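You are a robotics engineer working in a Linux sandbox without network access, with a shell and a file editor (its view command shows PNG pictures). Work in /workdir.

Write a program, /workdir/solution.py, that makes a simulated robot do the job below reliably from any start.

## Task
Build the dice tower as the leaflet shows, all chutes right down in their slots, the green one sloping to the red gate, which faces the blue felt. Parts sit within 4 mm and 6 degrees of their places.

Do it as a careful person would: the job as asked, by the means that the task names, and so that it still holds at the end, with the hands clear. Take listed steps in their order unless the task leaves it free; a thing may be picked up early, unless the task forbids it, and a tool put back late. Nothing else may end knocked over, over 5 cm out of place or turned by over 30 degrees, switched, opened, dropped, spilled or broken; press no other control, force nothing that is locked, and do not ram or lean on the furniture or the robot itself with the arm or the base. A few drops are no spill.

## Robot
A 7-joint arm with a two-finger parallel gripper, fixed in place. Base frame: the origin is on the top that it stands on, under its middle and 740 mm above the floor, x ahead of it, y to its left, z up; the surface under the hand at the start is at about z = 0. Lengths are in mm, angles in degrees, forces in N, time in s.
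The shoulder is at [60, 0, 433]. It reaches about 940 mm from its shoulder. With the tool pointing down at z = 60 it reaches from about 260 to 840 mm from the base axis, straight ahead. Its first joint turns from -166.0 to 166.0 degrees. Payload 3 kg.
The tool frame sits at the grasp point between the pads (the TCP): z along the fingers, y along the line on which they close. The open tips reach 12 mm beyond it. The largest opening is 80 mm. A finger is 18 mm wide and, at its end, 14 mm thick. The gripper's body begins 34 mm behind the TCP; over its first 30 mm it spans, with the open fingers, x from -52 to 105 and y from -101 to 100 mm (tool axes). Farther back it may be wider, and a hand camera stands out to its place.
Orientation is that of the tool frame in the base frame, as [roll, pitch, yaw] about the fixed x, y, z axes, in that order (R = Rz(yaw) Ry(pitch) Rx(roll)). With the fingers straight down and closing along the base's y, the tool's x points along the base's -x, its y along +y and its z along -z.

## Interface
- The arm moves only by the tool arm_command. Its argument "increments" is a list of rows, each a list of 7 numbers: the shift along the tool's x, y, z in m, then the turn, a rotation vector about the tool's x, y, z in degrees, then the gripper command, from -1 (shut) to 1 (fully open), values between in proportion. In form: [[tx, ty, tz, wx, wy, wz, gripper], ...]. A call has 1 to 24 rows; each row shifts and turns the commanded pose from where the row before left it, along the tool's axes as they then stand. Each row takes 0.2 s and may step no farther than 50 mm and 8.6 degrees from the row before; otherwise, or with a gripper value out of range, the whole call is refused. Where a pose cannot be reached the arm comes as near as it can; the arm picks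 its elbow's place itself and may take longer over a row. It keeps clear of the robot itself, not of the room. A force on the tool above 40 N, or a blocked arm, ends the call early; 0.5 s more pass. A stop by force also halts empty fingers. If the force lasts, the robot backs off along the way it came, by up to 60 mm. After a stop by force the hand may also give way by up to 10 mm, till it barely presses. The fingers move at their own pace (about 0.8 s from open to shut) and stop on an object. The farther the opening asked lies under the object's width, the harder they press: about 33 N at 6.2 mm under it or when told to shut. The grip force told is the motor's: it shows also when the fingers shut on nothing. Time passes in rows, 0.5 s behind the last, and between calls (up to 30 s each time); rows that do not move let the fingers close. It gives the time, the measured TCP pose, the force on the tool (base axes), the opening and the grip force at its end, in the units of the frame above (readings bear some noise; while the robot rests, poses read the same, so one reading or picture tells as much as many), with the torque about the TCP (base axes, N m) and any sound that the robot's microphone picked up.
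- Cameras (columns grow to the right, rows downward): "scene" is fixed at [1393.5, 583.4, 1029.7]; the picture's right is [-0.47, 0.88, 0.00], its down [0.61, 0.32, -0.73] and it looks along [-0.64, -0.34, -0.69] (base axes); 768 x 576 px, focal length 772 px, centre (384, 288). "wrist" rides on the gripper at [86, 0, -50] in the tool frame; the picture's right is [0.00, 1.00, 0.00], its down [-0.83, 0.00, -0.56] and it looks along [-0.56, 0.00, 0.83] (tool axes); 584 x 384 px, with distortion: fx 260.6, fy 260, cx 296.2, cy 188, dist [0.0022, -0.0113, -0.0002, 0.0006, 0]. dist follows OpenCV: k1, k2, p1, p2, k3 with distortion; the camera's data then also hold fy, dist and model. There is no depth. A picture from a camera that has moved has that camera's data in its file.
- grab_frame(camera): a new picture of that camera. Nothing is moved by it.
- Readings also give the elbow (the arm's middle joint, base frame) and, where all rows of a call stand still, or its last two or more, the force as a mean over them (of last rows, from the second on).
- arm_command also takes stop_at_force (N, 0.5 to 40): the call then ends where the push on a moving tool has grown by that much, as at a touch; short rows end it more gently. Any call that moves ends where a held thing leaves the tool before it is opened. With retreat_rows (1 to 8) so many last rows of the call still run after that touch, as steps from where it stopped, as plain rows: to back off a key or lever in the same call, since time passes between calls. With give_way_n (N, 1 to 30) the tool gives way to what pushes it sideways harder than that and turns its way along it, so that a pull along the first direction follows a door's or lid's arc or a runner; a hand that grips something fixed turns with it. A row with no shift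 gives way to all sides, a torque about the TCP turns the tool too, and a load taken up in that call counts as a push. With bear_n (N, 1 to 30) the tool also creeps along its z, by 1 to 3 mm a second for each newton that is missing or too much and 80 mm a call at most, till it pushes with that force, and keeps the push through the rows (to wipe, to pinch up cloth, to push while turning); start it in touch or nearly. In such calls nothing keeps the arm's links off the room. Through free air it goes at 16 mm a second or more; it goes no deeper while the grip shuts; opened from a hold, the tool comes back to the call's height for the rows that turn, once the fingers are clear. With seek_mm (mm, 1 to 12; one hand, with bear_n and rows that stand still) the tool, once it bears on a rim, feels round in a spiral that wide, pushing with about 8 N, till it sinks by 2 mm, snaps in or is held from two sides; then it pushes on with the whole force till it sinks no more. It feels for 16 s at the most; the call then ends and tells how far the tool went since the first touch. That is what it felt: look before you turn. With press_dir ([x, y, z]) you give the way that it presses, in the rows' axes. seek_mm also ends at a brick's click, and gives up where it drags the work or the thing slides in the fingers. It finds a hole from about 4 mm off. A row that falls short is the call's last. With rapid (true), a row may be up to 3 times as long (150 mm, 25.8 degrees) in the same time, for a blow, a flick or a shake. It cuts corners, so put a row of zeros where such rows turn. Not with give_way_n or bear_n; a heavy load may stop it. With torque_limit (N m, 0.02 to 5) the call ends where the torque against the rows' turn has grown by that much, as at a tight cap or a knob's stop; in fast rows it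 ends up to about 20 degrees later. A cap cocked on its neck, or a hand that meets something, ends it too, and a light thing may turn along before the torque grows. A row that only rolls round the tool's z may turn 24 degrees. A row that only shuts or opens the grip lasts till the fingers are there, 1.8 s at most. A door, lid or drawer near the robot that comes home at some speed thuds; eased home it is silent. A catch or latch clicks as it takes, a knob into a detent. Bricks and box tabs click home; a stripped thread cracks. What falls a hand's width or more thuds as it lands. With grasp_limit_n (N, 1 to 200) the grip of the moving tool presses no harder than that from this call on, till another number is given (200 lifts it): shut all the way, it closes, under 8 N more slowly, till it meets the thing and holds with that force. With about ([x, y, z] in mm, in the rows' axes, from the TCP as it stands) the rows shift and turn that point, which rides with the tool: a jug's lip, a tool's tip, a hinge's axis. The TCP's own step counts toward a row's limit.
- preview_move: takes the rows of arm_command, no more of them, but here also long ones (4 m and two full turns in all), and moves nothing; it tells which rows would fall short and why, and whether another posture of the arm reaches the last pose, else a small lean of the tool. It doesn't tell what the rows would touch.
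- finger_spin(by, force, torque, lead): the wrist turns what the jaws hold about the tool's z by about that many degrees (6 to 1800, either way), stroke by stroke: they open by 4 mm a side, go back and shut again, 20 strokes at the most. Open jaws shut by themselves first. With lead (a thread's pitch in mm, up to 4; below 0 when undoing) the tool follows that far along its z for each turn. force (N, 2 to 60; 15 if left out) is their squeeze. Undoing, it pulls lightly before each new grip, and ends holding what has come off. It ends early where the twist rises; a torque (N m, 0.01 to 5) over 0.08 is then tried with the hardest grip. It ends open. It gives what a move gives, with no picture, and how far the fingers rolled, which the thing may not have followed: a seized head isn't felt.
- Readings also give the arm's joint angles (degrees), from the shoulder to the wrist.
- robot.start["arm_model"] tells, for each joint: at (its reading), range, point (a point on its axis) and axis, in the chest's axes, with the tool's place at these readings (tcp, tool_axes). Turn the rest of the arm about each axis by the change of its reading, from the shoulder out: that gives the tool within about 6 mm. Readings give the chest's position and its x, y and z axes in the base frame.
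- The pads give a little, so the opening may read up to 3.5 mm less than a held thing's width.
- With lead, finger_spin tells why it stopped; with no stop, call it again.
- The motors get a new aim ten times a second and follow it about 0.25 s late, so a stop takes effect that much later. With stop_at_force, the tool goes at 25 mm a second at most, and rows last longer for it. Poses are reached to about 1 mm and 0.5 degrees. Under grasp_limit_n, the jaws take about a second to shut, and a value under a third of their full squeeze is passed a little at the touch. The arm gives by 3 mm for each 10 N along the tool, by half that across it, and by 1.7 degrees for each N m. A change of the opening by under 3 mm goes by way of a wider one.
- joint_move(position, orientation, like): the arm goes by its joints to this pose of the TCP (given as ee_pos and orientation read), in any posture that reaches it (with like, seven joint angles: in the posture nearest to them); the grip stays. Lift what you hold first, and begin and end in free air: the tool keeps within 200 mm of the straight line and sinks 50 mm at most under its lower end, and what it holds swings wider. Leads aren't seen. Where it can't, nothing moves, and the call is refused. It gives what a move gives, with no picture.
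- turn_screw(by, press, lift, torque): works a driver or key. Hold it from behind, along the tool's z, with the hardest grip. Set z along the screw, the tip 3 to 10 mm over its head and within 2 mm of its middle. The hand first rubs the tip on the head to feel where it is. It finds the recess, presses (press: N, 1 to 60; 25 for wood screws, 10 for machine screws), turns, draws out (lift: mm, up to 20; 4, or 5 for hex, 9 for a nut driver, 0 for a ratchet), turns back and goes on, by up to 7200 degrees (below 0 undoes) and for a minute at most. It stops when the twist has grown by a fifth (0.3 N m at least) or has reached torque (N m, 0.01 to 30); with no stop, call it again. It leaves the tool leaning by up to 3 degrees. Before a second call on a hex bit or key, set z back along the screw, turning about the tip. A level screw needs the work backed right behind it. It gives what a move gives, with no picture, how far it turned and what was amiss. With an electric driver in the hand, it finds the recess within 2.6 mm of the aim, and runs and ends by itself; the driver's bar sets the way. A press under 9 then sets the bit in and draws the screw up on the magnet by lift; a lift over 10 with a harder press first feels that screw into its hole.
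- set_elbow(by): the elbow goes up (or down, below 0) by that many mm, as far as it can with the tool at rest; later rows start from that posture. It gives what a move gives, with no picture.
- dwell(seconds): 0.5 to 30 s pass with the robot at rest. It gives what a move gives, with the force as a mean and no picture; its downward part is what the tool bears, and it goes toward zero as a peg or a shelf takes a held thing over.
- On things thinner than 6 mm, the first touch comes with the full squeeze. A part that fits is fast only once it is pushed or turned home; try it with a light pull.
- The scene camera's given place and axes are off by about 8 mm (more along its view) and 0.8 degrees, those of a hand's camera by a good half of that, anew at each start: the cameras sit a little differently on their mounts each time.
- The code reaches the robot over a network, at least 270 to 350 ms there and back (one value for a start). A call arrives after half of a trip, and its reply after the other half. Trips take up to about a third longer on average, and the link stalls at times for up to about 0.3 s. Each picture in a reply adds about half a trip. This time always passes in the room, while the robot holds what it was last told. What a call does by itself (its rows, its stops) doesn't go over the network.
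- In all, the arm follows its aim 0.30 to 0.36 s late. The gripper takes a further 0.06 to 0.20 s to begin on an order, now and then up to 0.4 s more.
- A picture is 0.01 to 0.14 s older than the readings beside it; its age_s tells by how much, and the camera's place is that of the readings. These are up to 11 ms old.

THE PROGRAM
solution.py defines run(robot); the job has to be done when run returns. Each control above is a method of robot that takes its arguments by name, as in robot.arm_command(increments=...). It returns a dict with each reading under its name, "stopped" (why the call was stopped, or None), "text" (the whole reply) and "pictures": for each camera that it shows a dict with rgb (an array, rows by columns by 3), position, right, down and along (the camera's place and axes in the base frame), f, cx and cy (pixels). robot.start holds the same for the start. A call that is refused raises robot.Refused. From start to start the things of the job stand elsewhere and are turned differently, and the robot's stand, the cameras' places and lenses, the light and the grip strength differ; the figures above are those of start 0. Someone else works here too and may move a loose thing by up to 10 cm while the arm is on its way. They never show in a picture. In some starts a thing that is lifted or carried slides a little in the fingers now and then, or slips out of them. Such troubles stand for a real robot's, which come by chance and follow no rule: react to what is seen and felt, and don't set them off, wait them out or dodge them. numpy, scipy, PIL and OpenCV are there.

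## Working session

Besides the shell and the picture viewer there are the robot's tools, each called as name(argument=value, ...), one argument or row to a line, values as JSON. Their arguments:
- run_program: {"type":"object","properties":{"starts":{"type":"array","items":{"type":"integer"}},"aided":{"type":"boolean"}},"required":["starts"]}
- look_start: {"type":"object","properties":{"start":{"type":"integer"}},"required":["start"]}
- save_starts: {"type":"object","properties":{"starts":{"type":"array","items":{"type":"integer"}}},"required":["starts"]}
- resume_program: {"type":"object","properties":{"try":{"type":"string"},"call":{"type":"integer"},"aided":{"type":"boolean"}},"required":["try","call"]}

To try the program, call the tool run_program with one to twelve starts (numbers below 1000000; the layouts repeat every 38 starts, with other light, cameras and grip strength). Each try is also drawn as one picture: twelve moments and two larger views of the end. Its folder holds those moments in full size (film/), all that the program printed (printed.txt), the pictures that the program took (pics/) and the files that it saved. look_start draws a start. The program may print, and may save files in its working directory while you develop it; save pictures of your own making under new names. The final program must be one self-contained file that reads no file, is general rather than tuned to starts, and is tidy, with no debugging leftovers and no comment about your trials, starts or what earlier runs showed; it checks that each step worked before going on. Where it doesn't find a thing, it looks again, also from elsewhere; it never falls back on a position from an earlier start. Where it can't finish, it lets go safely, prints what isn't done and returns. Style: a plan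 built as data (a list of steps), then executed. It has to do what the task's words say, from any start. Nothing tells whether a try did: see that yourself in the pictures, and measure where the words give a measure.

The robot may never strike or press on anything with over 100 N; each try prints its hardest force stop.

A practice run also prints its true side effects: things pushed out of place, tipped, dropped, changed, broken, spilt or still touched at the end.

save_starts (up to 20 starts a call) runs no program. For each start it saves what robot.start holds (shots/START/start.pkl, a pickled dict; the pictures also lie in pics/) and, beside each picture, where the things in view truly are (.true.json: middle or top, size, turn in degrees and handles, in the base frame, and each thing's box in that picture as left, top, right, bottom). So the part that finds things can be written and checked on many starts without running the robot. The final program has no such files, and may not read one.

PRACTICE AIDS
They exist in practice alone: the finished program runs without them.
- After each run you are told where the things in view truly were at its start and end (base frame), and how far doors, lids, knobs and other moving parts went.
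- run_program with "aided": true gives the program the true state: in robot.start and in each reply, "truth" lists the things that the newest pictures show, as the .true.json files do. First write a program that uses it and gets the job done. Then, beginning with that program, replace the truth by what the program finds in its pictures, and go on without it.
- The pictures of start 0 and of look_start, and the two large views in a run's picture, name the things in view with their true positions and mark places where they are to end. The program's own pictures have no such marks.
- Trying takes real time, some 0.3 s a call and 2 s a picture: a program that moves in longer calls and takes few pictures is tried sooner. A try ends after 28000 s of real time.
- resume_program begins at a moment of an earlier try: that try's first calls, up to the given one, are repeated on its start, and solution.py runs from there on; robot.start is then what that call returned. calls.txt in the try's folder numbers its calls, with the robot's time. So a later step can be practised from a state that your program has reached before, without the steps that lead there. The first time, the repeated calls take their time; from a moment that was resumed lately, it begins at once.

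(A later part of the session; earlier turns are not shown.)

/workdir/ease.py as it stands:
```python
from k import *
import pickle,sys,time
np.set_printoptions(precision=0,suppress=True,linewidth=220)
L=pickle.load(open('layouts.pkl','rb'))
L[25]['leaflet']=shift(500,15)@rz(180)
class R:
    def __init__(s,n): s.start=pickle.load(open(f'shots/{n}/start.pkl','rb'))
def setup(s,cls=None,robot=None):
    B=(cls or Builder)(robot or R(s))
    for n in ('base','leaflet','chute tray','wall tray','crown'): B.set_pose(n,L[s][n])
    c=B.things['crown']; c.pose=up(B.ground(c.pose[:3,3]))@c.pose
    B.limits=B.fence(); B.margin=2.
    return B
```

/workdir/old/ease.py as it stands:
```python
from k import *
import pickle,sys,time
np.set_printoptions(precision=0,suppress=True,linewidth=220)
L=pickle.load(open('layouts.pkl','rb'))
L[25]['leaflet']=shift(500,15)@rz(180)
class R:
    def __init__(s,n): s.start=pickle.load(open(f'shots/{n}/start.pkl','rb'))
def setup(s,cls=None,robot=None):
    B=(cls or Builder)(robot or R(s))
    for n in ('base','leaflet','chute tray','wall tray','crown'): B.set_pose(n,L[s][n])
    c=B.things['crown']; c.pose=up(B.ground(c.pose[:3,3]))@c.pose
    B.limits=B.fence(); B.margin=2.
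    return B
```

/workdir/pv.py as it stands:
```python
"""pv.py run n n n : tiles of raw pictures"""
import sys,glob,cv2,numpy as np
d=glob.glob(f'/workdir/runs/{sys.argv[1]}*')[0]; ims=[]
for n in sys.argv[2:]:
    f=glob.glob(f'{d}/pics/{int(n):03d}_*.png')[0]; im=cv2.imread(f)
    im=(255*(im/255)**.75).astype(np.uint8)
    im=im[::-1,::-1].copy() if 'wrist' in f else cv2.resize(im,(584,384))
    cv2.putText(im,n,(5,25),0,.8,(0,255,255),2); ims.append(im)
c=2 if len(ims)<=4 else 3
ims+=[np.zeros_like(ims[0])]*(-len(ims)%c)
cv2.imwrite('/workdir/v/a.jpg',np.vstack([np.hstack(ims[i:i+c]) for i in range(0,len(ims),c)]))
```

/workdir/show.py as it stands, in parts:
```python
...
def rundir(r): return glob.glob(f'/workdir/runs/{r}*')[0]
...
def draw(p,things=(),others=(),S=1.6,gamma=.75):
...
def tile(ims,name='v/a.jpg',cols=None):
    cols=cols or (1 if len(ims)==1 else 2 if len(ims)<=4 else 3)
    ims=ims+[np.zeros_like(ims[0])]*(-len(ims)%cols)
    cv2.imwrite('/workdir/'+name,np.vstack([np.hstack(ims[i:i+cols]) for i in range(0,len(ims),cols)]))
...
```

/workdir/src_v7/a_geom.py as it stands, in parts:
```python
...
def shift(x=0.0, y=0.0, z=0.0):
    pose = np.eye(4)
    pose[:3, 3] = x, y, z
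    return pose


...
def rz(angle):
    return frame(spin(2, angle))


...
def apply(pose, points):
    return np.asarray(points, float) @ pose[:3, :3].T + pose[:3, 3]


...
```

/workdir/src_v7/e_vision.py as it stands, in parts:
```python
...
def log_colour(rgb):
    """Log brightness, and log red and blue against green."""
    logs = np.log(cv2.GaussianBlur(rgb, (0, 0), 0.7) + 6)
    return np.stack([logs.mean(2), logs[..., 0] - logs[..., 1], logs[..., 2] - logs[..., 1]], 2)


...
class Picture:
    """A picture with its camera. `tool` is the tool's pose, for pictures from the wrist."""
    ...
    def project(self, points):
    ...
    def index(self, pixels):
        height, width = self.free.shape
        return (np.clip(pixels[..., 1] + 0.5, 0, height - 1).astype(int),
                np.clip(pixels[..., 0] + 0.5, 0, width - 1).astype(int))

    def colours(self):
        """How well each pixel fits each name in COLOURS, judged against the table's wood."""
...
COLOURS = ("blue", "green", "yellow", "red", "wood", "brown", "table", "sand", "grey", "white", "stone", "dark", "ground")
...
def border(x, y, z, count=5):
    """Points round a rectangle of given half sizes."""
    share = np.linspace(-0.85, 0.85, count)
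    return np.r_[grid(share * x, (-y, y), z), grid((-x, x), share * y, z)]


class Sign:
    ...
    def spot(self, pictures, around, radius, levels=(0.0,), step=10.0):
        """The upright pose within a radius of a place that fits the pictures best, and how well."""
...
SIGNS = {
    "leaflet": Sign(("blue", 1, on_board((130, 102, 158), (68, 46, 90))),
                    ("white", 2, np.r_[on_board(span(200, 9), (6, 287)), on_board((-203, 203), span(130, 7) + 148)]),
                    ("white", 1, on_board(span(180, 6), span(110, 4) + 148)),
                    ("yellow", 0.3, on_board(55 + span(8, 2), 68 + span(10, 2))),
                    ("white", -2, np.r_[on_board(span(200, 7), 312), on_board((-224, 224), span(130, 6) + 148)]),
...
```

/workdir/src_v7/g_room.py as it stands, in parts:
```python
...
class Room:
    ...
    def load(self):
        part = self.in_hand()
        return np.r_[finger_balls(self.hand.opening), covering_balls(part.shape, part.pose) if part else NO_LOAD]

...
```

View /workdir/v/a.jpg

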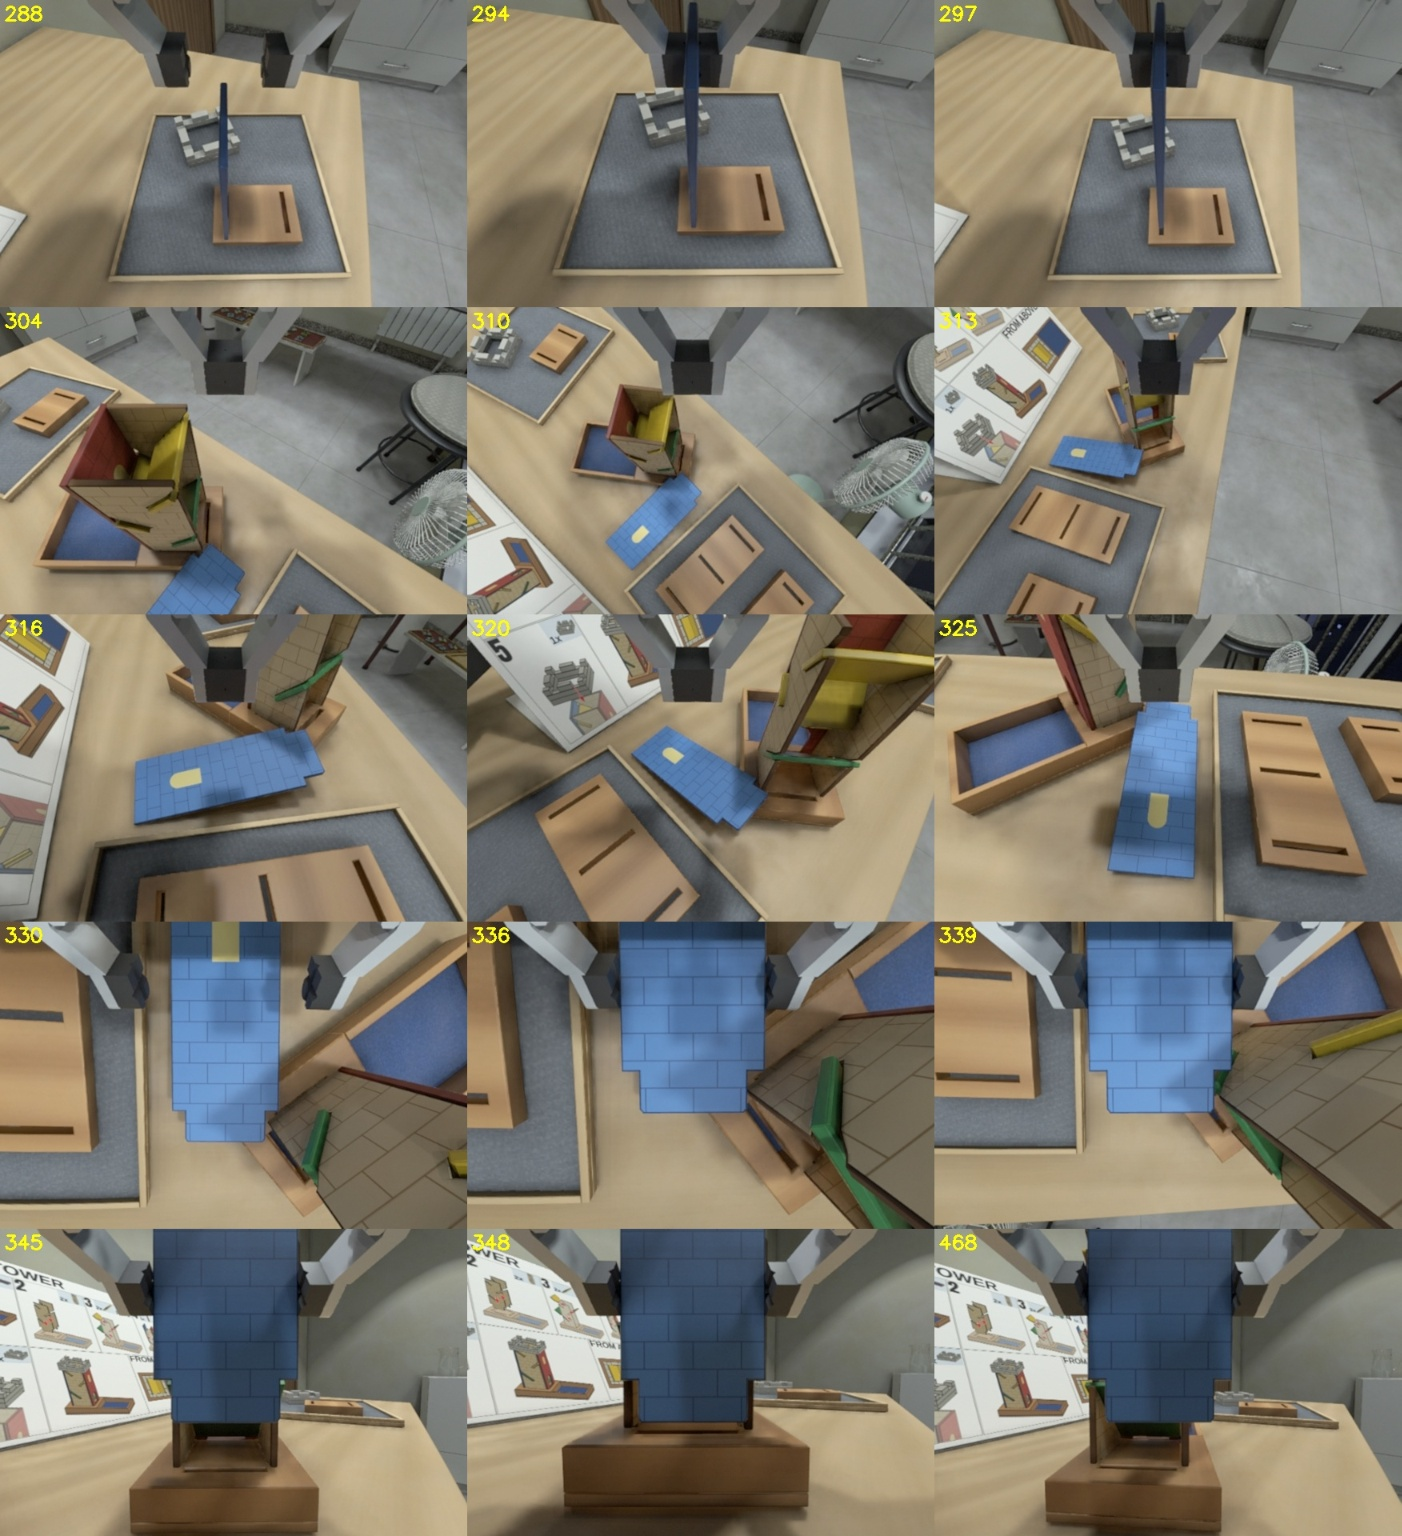

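```bash
cd /workdir && ls runs/028_start201/pics | grep png | tr '\n' ' ' | cut -c900-1500; python3 - <<'EOF'
import glob,os,subprocess
f=sorted(int(os.path.basename(x)[:3]) for x in glob.glob('/workdir/runs/028_start201/pics/*wrist.png') if os.path.basename(x)[3]=='_')
print(f)
EOF
```

```text
_wrist.png 335_wrist.png 338_wrist.png 343_wrist.png 346_wrist.png 349_wrist.png 353_wrist.png 357_wrist.png 362_wrist.png 365_wrist.png 368_wrist.png 371_wrist.png 375_wrist.png 379_wrist.png 382_wrist.png 385_wrist.png 388_wrist.png 391_wrist.png 395_wrist.png 398_wrist.png 401_wrist.png 404_wrist.png 407_wrist.png 410_wrist.png 414_wrist.png 417_wrist.png 421_wrist.png 425_wrist.png 429_wrist.png 433_wrist.png 436_wrist.png 440_wrist.png 444_wrist.png 448_wrist.png 451_wrist.png 455_wrist.png 458_wrist.png 462_wrist.png 465_wrist.png 468_wrist.png 471_wrist.png 474_wrist.png 479_wrist.png 48
[0, 9, 13, 16, 20, 24, 28, 32, 36, 40, 44, 49, 59, 64, 70, 75, 79, 85, 90, 101, 105, 111, 115, 119, 123, 128, 137, 142, 148, 154, 158, 164, 168, 180, 186, 191, 196, 199, 202, 207, 217, 220, 226, 232, 235, 240, 244, 255, 259, 265, 271, 274, 280, 284, 293, 297, 302, 309, 312, 316, 320, 329, 332, 335, 338, 343, 346, 349, 353, 357, 362, 365, 368, 371, 375, 379, 382, 385, 388, 391, 395, 398, 401, 404, 407, 410, 414, 417, 421, 425, 429, 433, 436, 440, 444, 448, 451, 455, 458, 462, 465, 468, 471, 474, 479, 483, 486, 489, 492, 495, 498, 502, 505, 508, 512, 517, 520, 523, 528, 532, 535, 538, 541, 544, 548, 552, 555, 558, 561, 564, 568, 571, 574, 577, 581, 584, 587, 590, 593, 597, 601, 605, 608, 612, 616, 620, 623, 626, 629, 633, 637, 640, 643, 646, 649, 653, 656, 659, 662, 665, 669, 672, 675, 679, 683, 687, 690, 693, 696, 700, 705, 708, 711, 714, 718, 721, 724, 727, 730, 733, 738, 741, 744, 747, 751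, 754, 757, 760, 764, 767, 772, 776, 779, 782, 786, 790, 793, 796, 799, 803, 806, 809, 813, 816, 819, 823, 826, 829, 832, 835, 838, 841, 844, 848, 852]
```

View /workdir/runs/028_start201/film.png

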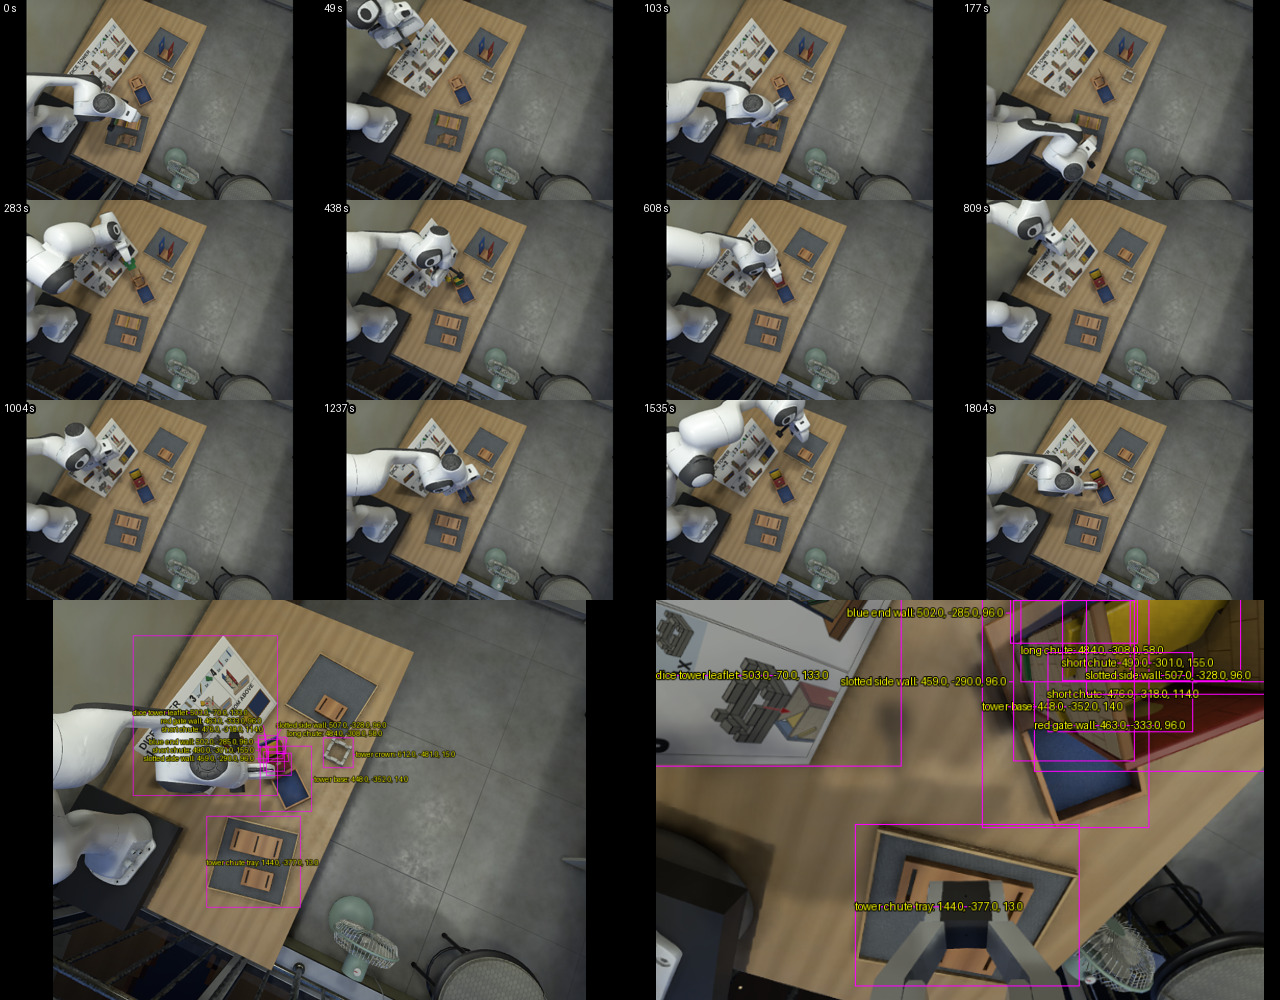

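```bash
cd /workdir && python3 pv.py 028_start201 32 36 329 332 335 338 343 346 349
```

```text
(no output)
```

View /workdir/v/a.jpg

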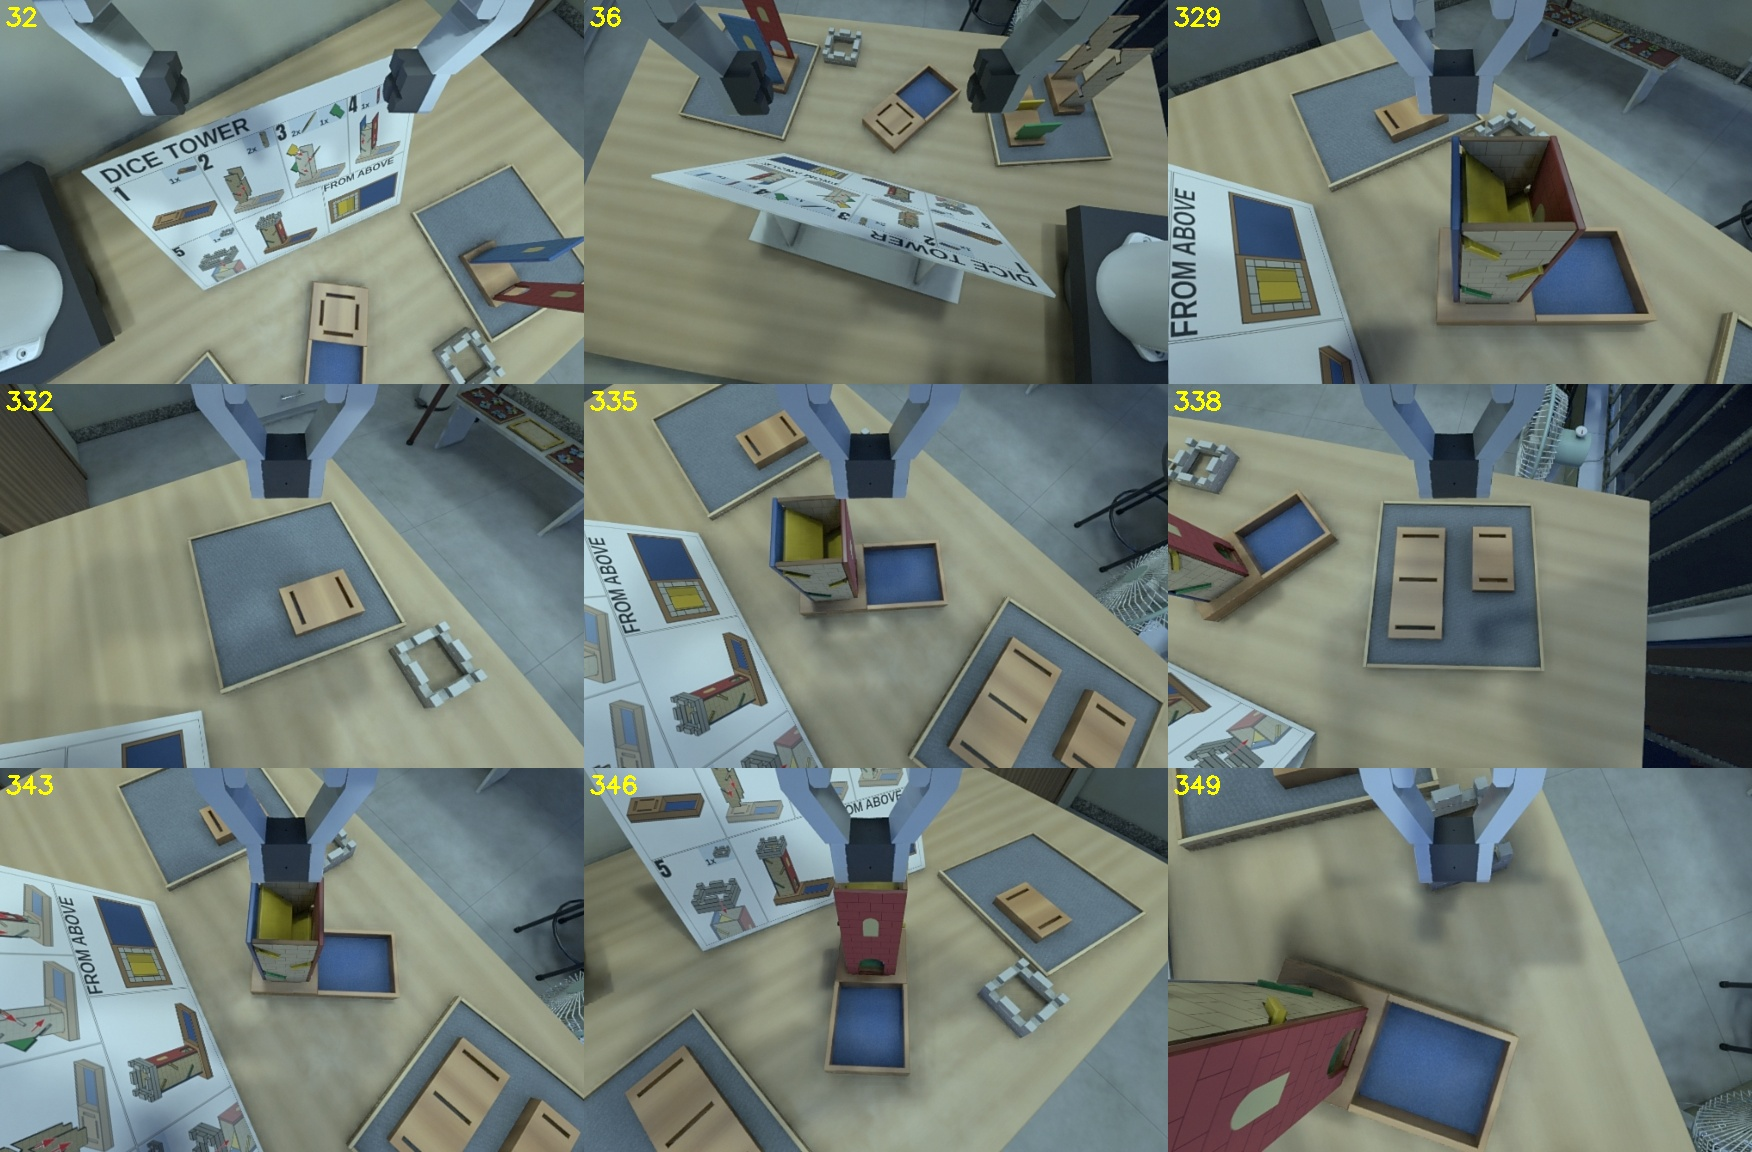

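```bash
cd /workdir && sed -n '/^class Sign/,/def clues/p' src/e_vision.py; cat dset.py | head -40; python3 - <<'EOF'
import pickle,numpy as np
L=pickle.load(open('/workdir/layouts.pkl','rb'))
print(type(L),list(L[0].keys()))
print([(n,L[n]['crown'][:3,3].round().tolist()) for n in range(38) if L[n]['crown'][2,3]<4])
print(sorted(round(np.hypot(*L[n]['crown'][:2,3])) for n in range(38)))
EOF
cat runs/028_start201/pics/332_wrist.json; ls runs | awk -F_ '{print $1}' | uniq -c | tr '\n' ' '; nproc; free -g
```

```text
class Sign:
    """How a thing looks: groups of (colour, weight, points). A weight below 0 speaks against it there.

    The very first point, with its colour, is the key that picks the places worth trying.
    """

    def __init__(self, *groups, turns=360):
        self.turns = turns
        self.points = np.concatenate([points for _, _, points in groups])
        self.colours = np.concatenate([[COLOURS.index(name)] * len(points) for name, _, points in groups])
        self.weights = np.concatenate([[weight / len(points)] * len(points) for _, weight, points in groups])

    def match(self, poses, pictures):
        """How well the pictures agree with each pose, 0 to 1; what none of them shows counts for little."""
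        out = []
        for some in np.array_split(poses, 1 + len(poses) // 2000):
            points = self.points @ some[:, :3, :3].transpose(0, 2, 1) + some[:, None, :3, 3]
            total, seen = 0.0, 0.0
            for picture in pictures:
                at = picture.index(picture.project(points))
                value = picture.colours()[(self.colours, *at)]
                total = total + np.where(self.weights < 0, 1 - value, value) * picture.free[at]
                seen = seen + picture.free[at]
            agreement = np.where(seen > 0, total / np.maximum(seen, 1), np.where(self.weights < 0, 0.6, 0.3))
            out.append(agreement @ np.abs(self.weights) / np.abs(self.weights).sum())
        return np.concatenate(out)

    def clues(self, pictures, around, radius, step, heights):
from show import *
def drops(prefix='024'):
    out=[]
    for d in sorted(glob.glob(f'/workdir/runs/{prefix}_*')):
        try: f=open(d+'/drops.pkl','rb')
        except FileNotFoundError: continue
        while True:
            try: out.append(dict(pickle.load(f),d=d))
            except EOFError: break
    return out
if __name__=='__main__':
    ims=[]
    for i,r in enumerate(drops()):
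        p=getpic(r['d'],(r['close']+r['over'])[1 if len(r['close'])>1 else 0])
        im=(255*(p.rgb[:,:,::-1]/255)**.75).astype(np.uint8)[::-1,::-1][90:330,150:430].copy()
        cv2.putText(im,f"{i} {r['name'][:10]} t{r['truth']['tilt'] if r['truth'] else '?'}",(3,14),0,.5,(0,255,255),1); ims.append(cv2.resize(im,(224,192)))
    tile(ims,cols=8)
<class 'dict'> ['leaflet', 'base', 'crown', 'wall tray', 'chute tray', 'a', 'e']
[(0, [843.0, 325.0, 0.0]), (1, [88.0, 369.0, 0.0]), (2, [671.0, 74.0, 0.0]), (3, [743.0, -380.0, 0.0]), (4, [785.0, 400.0, 0.0]), (5, [662.0, 391.0, 0.0]), (6, [46.0, 364.0, 0.0]), (7, [334.0, -89.0, 0.0]), (8, [96.0, 359.0, 0.0]), (9, [670.0, 459.0, 0.0]), (10, [663.0, 384.0, 0.0]), (11, [612.0, -481.0, 0.0]), (12, [74.0, 334.0, 0.0]), (13, [89.0, 366.0, 0.0]), (14, [106.0, 316.0, 0.0]), (15, [798.0, 396.0, 0.0]), (16, [643.0, 233.0, 0.0]), (17, [778.0, 436.0, 0.0]), (18, [630.0, 465.0, 0.0]), (19, [848.0, 314.0, 0.0]), (20, [668.0, -312.0, 0.0]), (21, [6.0, 373.0, 0.0]), (22, [760.0, 429.0, 0.0]), (23, [100.0, 320.0, 0.0]), (24, [824.0, 373.0, 0.0]), (25, [73.0, 379.0, 0.0]), (26, [764.0, 443.0, 0.0]), (27, [87.0, 362.0, 0.0]), (28, [340.0, 503.0, 0.0]), (29, [773.0, 396.0, 0.0]), (30, [115.0, 352.0, 0.0]), (31, [21.0, 314.0, 0.0]), (32, [780.0, 436.0, 0.0]), (33, [766.0, 463.0, 0.0]), (34, [109.0, 344.0, 0.0]), (35, [330.0, 793.0, 0.0]), (36, [759.0, 428.0, 0.0]), (37, [785.0, 422.0, 0.0])]
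[315, 333, 335, 342, 346, 361, 367, 370, 372, 372, 373, 377, 379, 386, 607, 675, 684, 737, 766, 769, 778, 783, 812, 835, 859, 869, 871, 873, 881, 883, 891, 891, 892, 894, 895, 903, 904, 904]
{"position": [641.3, -286.4, 352.5], "right": [0.4416, 0.8972, -0.004], "down": [0.7919, -0.3876, 0.4718], "along": [0.4218, -0.2115, -0.8816], "f": 260.6, "cx": 296.2, "cy": 188.0, "fy": 260.0, "dist": [0.0022, -0.0113, -0.0002, 0.0006, 0], "model": "radial", "age_s": 0.026}      1 002       1 004       1 005       1 006       1 007       1 008       1 009       1 010       1 011       1 012       4 013       4 014      12 015       1 016       1 017       1 018       1 019      12 020       1 021      12 022       1 023       7 024       1 025      12 026      12 027      12 028 2
               total        used        free      shared  buff/cache   available
Mem:               3           0           3           0           0           3
Swap:              0           0           0
```

```bash
cd /workdir && python3 dev.py >/dev/null && cat > rawpic.py <<'EOF'
from show import *
import json
def raw(run,n,white=None,opening=0):
    d=rundir(run); f=glob.glob(f'{d}/pics/{n:03d}_*.png')[0]; data=json.load(open(f[:-3]+'json')); data['rgb']=cv2.imread(f)[:,:,::-1]
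    p=Picture(data,np.eye(4),np.zeros(7),opening,True,white); p.n=n; return p
EOF
python3 - <<'EOF'
from rawpic import *
w=raw('028_start201',9,opening=80).white
ims=[]
for n in (332,346):
    p=raw('028_start201',n,w)
    m=p.colours()
    print(w,p.white,SIGNS['crown'].spot([p],np.array([612,-481,0.]),300,(8.4,0),7.))
    ims+=[draw(p,S=1)]+[cv2.cvtColor((m[COLOURS.index(c)]*255).astype(np.uint8)[::-1,::-1],cv2.COLOR_GRAY2BGR) for c in ('stone','ground')]
    lc=log_colour(p.rgb)-w+[0,.16,-.25]
    P=p.project(apply(shift(612,-481,0)@rz(177),border(33.5,33.5,29,3))); print(lc[p.index(P)].round(2).T)
tile(ims,cols=3)
EOF
```

```text
[ 4.685056    0.08256912 -0.25603247] [ 4.685056    0.08256912 -0.25603247] (array([[ 9.87460990e-01, -1.57863208e-01,  0.00000000e+00,
         6.66636611e+02],
       [ 1.57863208e-01,  9.87460990e-01,  0.00000000e+00,
        -7.90224327e+02],
       [ 0.00000000e+00,  0.00000000e+00,  1.00000000e+00,
         8.40000000e+00],
       [ 0.00000000e+00,  0.00000000e+00,  0.00000000e+00,
         1.00000000e+00]]), np.float64(0.6481778612925548))
[[ 0.16  0.17  0.5   0.52  0.5   0.5   0.41  0.53  0.3   0.49  0.5   0.18]
 [-0.1  -0.03 -0.12 -0.12 -0.12 -0.13 -0.12 -0.12 -0.11 -0.11 -0.12 -0.11]
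 [ 0.   -0.1   0.05  0.05  0.05  0.05  0.03  0.05  0.03  0.05  0.06  0.03]]
[ 4.685056    0.08256912 -0.25603247] [ 4.685056    0.08256912 -0.25603247] (array([[ 9.98683157e-01, -5.13025574e-02,  0.00000000e+00,
         6.07842763e+02],
       [ 5.13025574e-02,  9.98683157e-01,  0.00000000e+00,
        -4.83698164e+02],
       [ 0.00000000e+00,  0.00000000e+00,  1.00000000e+00,
         8.40000000e+00],
       [ 0.00000000e+00,  0.00000000e+00,  0.00000000e+00,
         1.00000000e+00]]), np.float64(0.7037877643951264))
[[ 0.3   0.31  0.38  0.38  0.21  0.36 -0.82  0.38  0.39 -0.19  0.4   0.4 ]
 [-0.1  -0.09 -0.12 -0.1  -0.12 -0.11 -0.05 -0.12 -0.12 -0.11 -0.12 -0.12]
 [ 0.04  0.02  0.04  0.02  0.04  0.02 -0.15  0.04  0.04 -0.02  0.05  0.05]]
```

View /workdir/v/a.jpg

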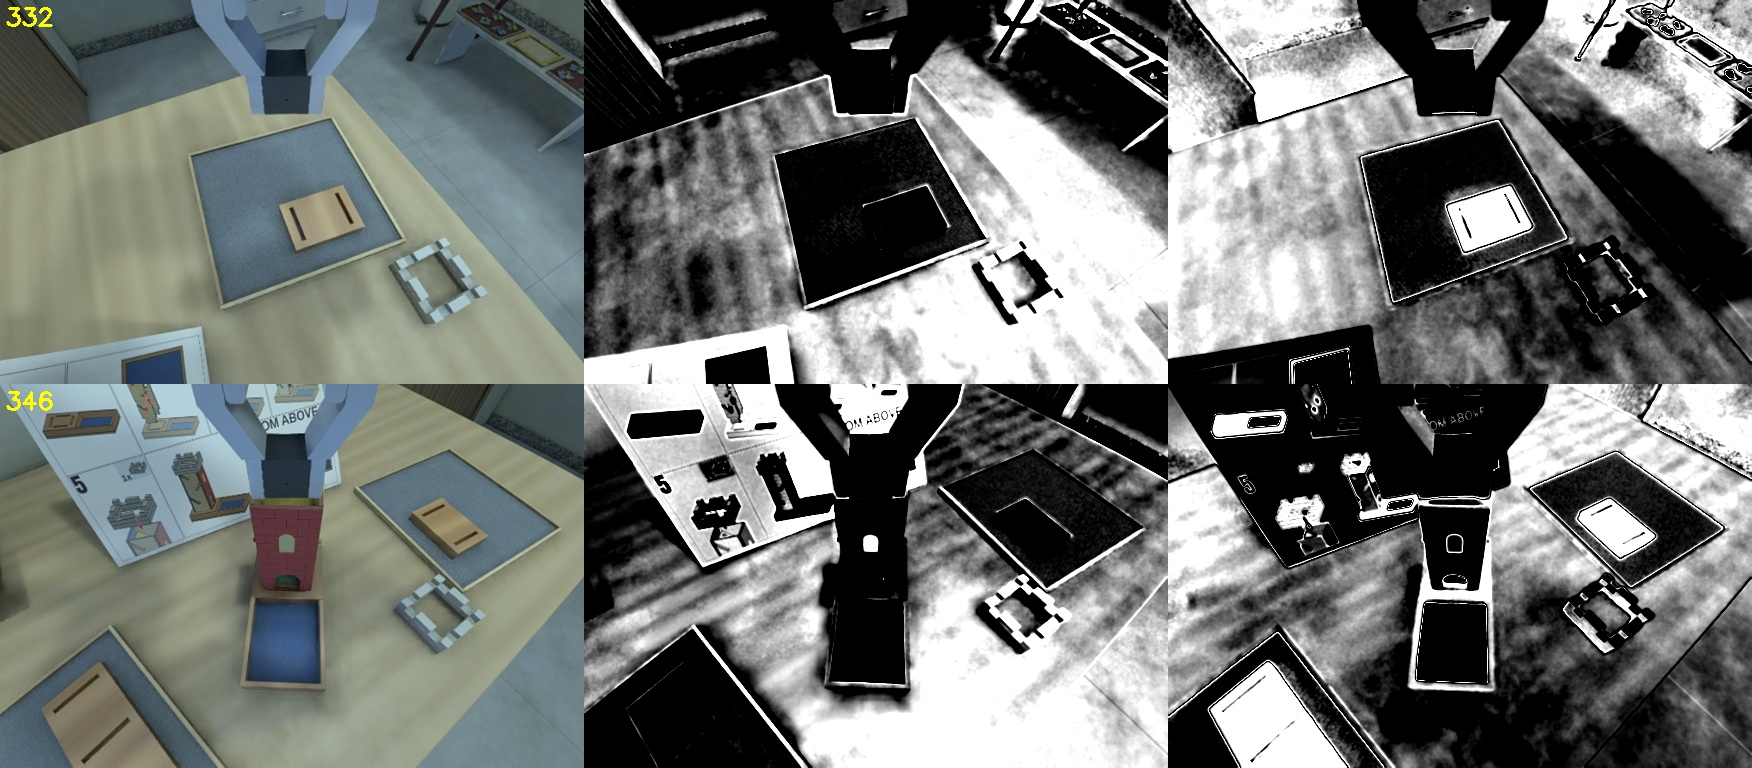

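```bash
cd /workdir && ls shots | wc -l; ls shots | tr '\n' ' ' | cut -c1-600; ls shots/5 shots/5/pics; sed -n 1,60p sim.py
```

```text
38
0 1 10 11 12 13 14 15 16 17 18 19 2 20 21 22 23 24 25 26 27 28 29 3 30 31 32 33 34 35 36 37 4 5 6 7 8 9 
shots/5:
pics
start.pkl

shots/5/pics:
000_scene.json
000_scene.png
000_scene.true.json
000_wrist.json
000_wrist.png
000_wrist.true.json
"""offline: the whole plan with a fake robot and perfect vision; reports the motion"""
import k
from ease import *
class Fake:
    class Refused(Exception): pass
    def __init__(s,n):
        s.start=pickle.load(open(f'shots/{n}/start.pkl','rb')); s.q=np.array(s.start['joint angles']); s.w=80; s.log=[]; s.B=None; s.n=n
        a=L[n]['a']; F=rz(a); lf=apply(inv(F),L[n]['leaflet'][:3,3]); ch=apply(inv(F),L[n]['chute tray'][:3,3])
        s.walls=[(F@shift(0,lf[1]+280+2000),np.full(3,2000.)),(F@shift(ch[0]-470-2000),np.full(3,2000.))]; s.wall=999; s.F=F; s.front=lf[1]-520; s.over=-999; s.jr=999; s.ys=[]
    def reply(s):
        p=tool_pose(s.q); s.chk(s.q[None])
        return {'ee_pos':p[:3,3],'orientation':Rotation.from_matrix(p[:3,:3]).as_euler('xyz',degrees=True),'joint angles':s.q,'grip_width':s.w,'stopped':None}
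    def chk(s,q):
        links=chain(q); tool=links.tool
        for l,b in zip(links,BALLS): s.wall=min(s.wall,box_clearance(place_balls(l,b),s.walls).min())
        if any(t.held for t in s.B.things.values()): s.over=max(s.over,(s.front-apply(inv(s.F),tool[1])[:,1]).max())
        s.jr=min(s.jr,joint_room(q).min())
    def arm_command(s,increments,**kw):
        p=tool_pose(s.q)
        for r in increments:
            p=p@twist(np.r_[np.array(r[:3])*1000,r[3:6]]); s.q=track([s.q],p,20)[0][0]; s.w=max((r[6]+1)*40,s.thick); s.chk(s.q[None])
        return s.reply()
    def joint_move(s,position,orientation,like):
        q=s.q+(np.array(like)-s.q)*np.linspace(0,1,30)[:,None]; s.chk(q); at=chain(q).tool[1]
        if s.B.in_hand(): s.ys+=list(zip(apply(inv(s.F),at)[1:,1]-s.front,np.linalg.norm(np.diff(at,axis=0),axis=1)))
        s.log.append((any(t.held for t in s.B.things.values()),np.linalg.norm(np.diff(at,axis=0),axis=1).sum(),at[:,2].max(),np.abs(q[-1]-q[0]).max(),q[-1])); s.q=np.array(like); return s.reply()
    def dwell(s,seconds): return s.reply()
class P: pass
class Sim(Builder):
    def picture(s,*a):
        p=P(); p.tool=s.hand.pose; p.white=0; return p
    def measure(s,*a,**kw): return True
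    def locate(s,name): s.overview(apply(s.things[name].pose,s.things[name].shape.middle)); return []
    def spot_crown(s,*a): return True
    def check_hold(s,*a): pass
    def press_home(s,*a): s.leave()
    def check_crown(s,*a): s.leave()
    def feel_in(s,part,f,place,error): s.hand.move(place@up(f.let_go)@inv(part.pose))
k.fit=lambda *a,**kw: Fit(.9,1,0,0)
k.best_fit=lambda pics,thing,poses,*a,**kw: (poses[0],.9)
k.calibrate=lambda *a: [1]
notes=[]
k.trace=lambda *a: notes.append(a) if a[0] in('reach','slide base') else None
for n in map(int,sys.argv[1:] if __name__=='__main__' else []):
    R_=Fake(n); B=setup(n,Sim,R_); R_.B=B; R_.thick=5; t0=time.time(); notes.clear()
    rng=np.random.default_rng(n)
    B.hand.hop(np.r_[heading(B.tower[:3,3]-SHOULDER),RAISED]); B.margin=25.; out=''
    for st in PLAN[1:]:
        R_.thick=11 if 'crown' in st.title else 5; R_.log.clear()
        try: st.action(B,*st.arguments)
        except Trouble as e: out+=f' !!{st.title}: {e}'; break
        c=[l for l in R_.log if l[0]]
        if c: out+=' |%d %4.0f z%3.0f j%3.0f'%(len(c),sum(l[1] for l in c),max(l[2] for l in c),sum(l[3] for l in c))
        elif R_.log: out+=' |(%d)'%len(R_.log)
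    print('%2d'%n,'wall %3.0f over %4.0f jr %2.0f near %4.0f %4.0f'%(R_.wall,R_.over,R_.jr,sum(l for y,l in R_.ys if y<110),sum(l for y,l in R_.ys if y<160)),out,'%.0fs'%(time.time()-t0),[(a[1][[0,1,5]].round().tolist() if a[0]!='reach' else round(float(a[1]),2)) for a in notes],flush=True)
```

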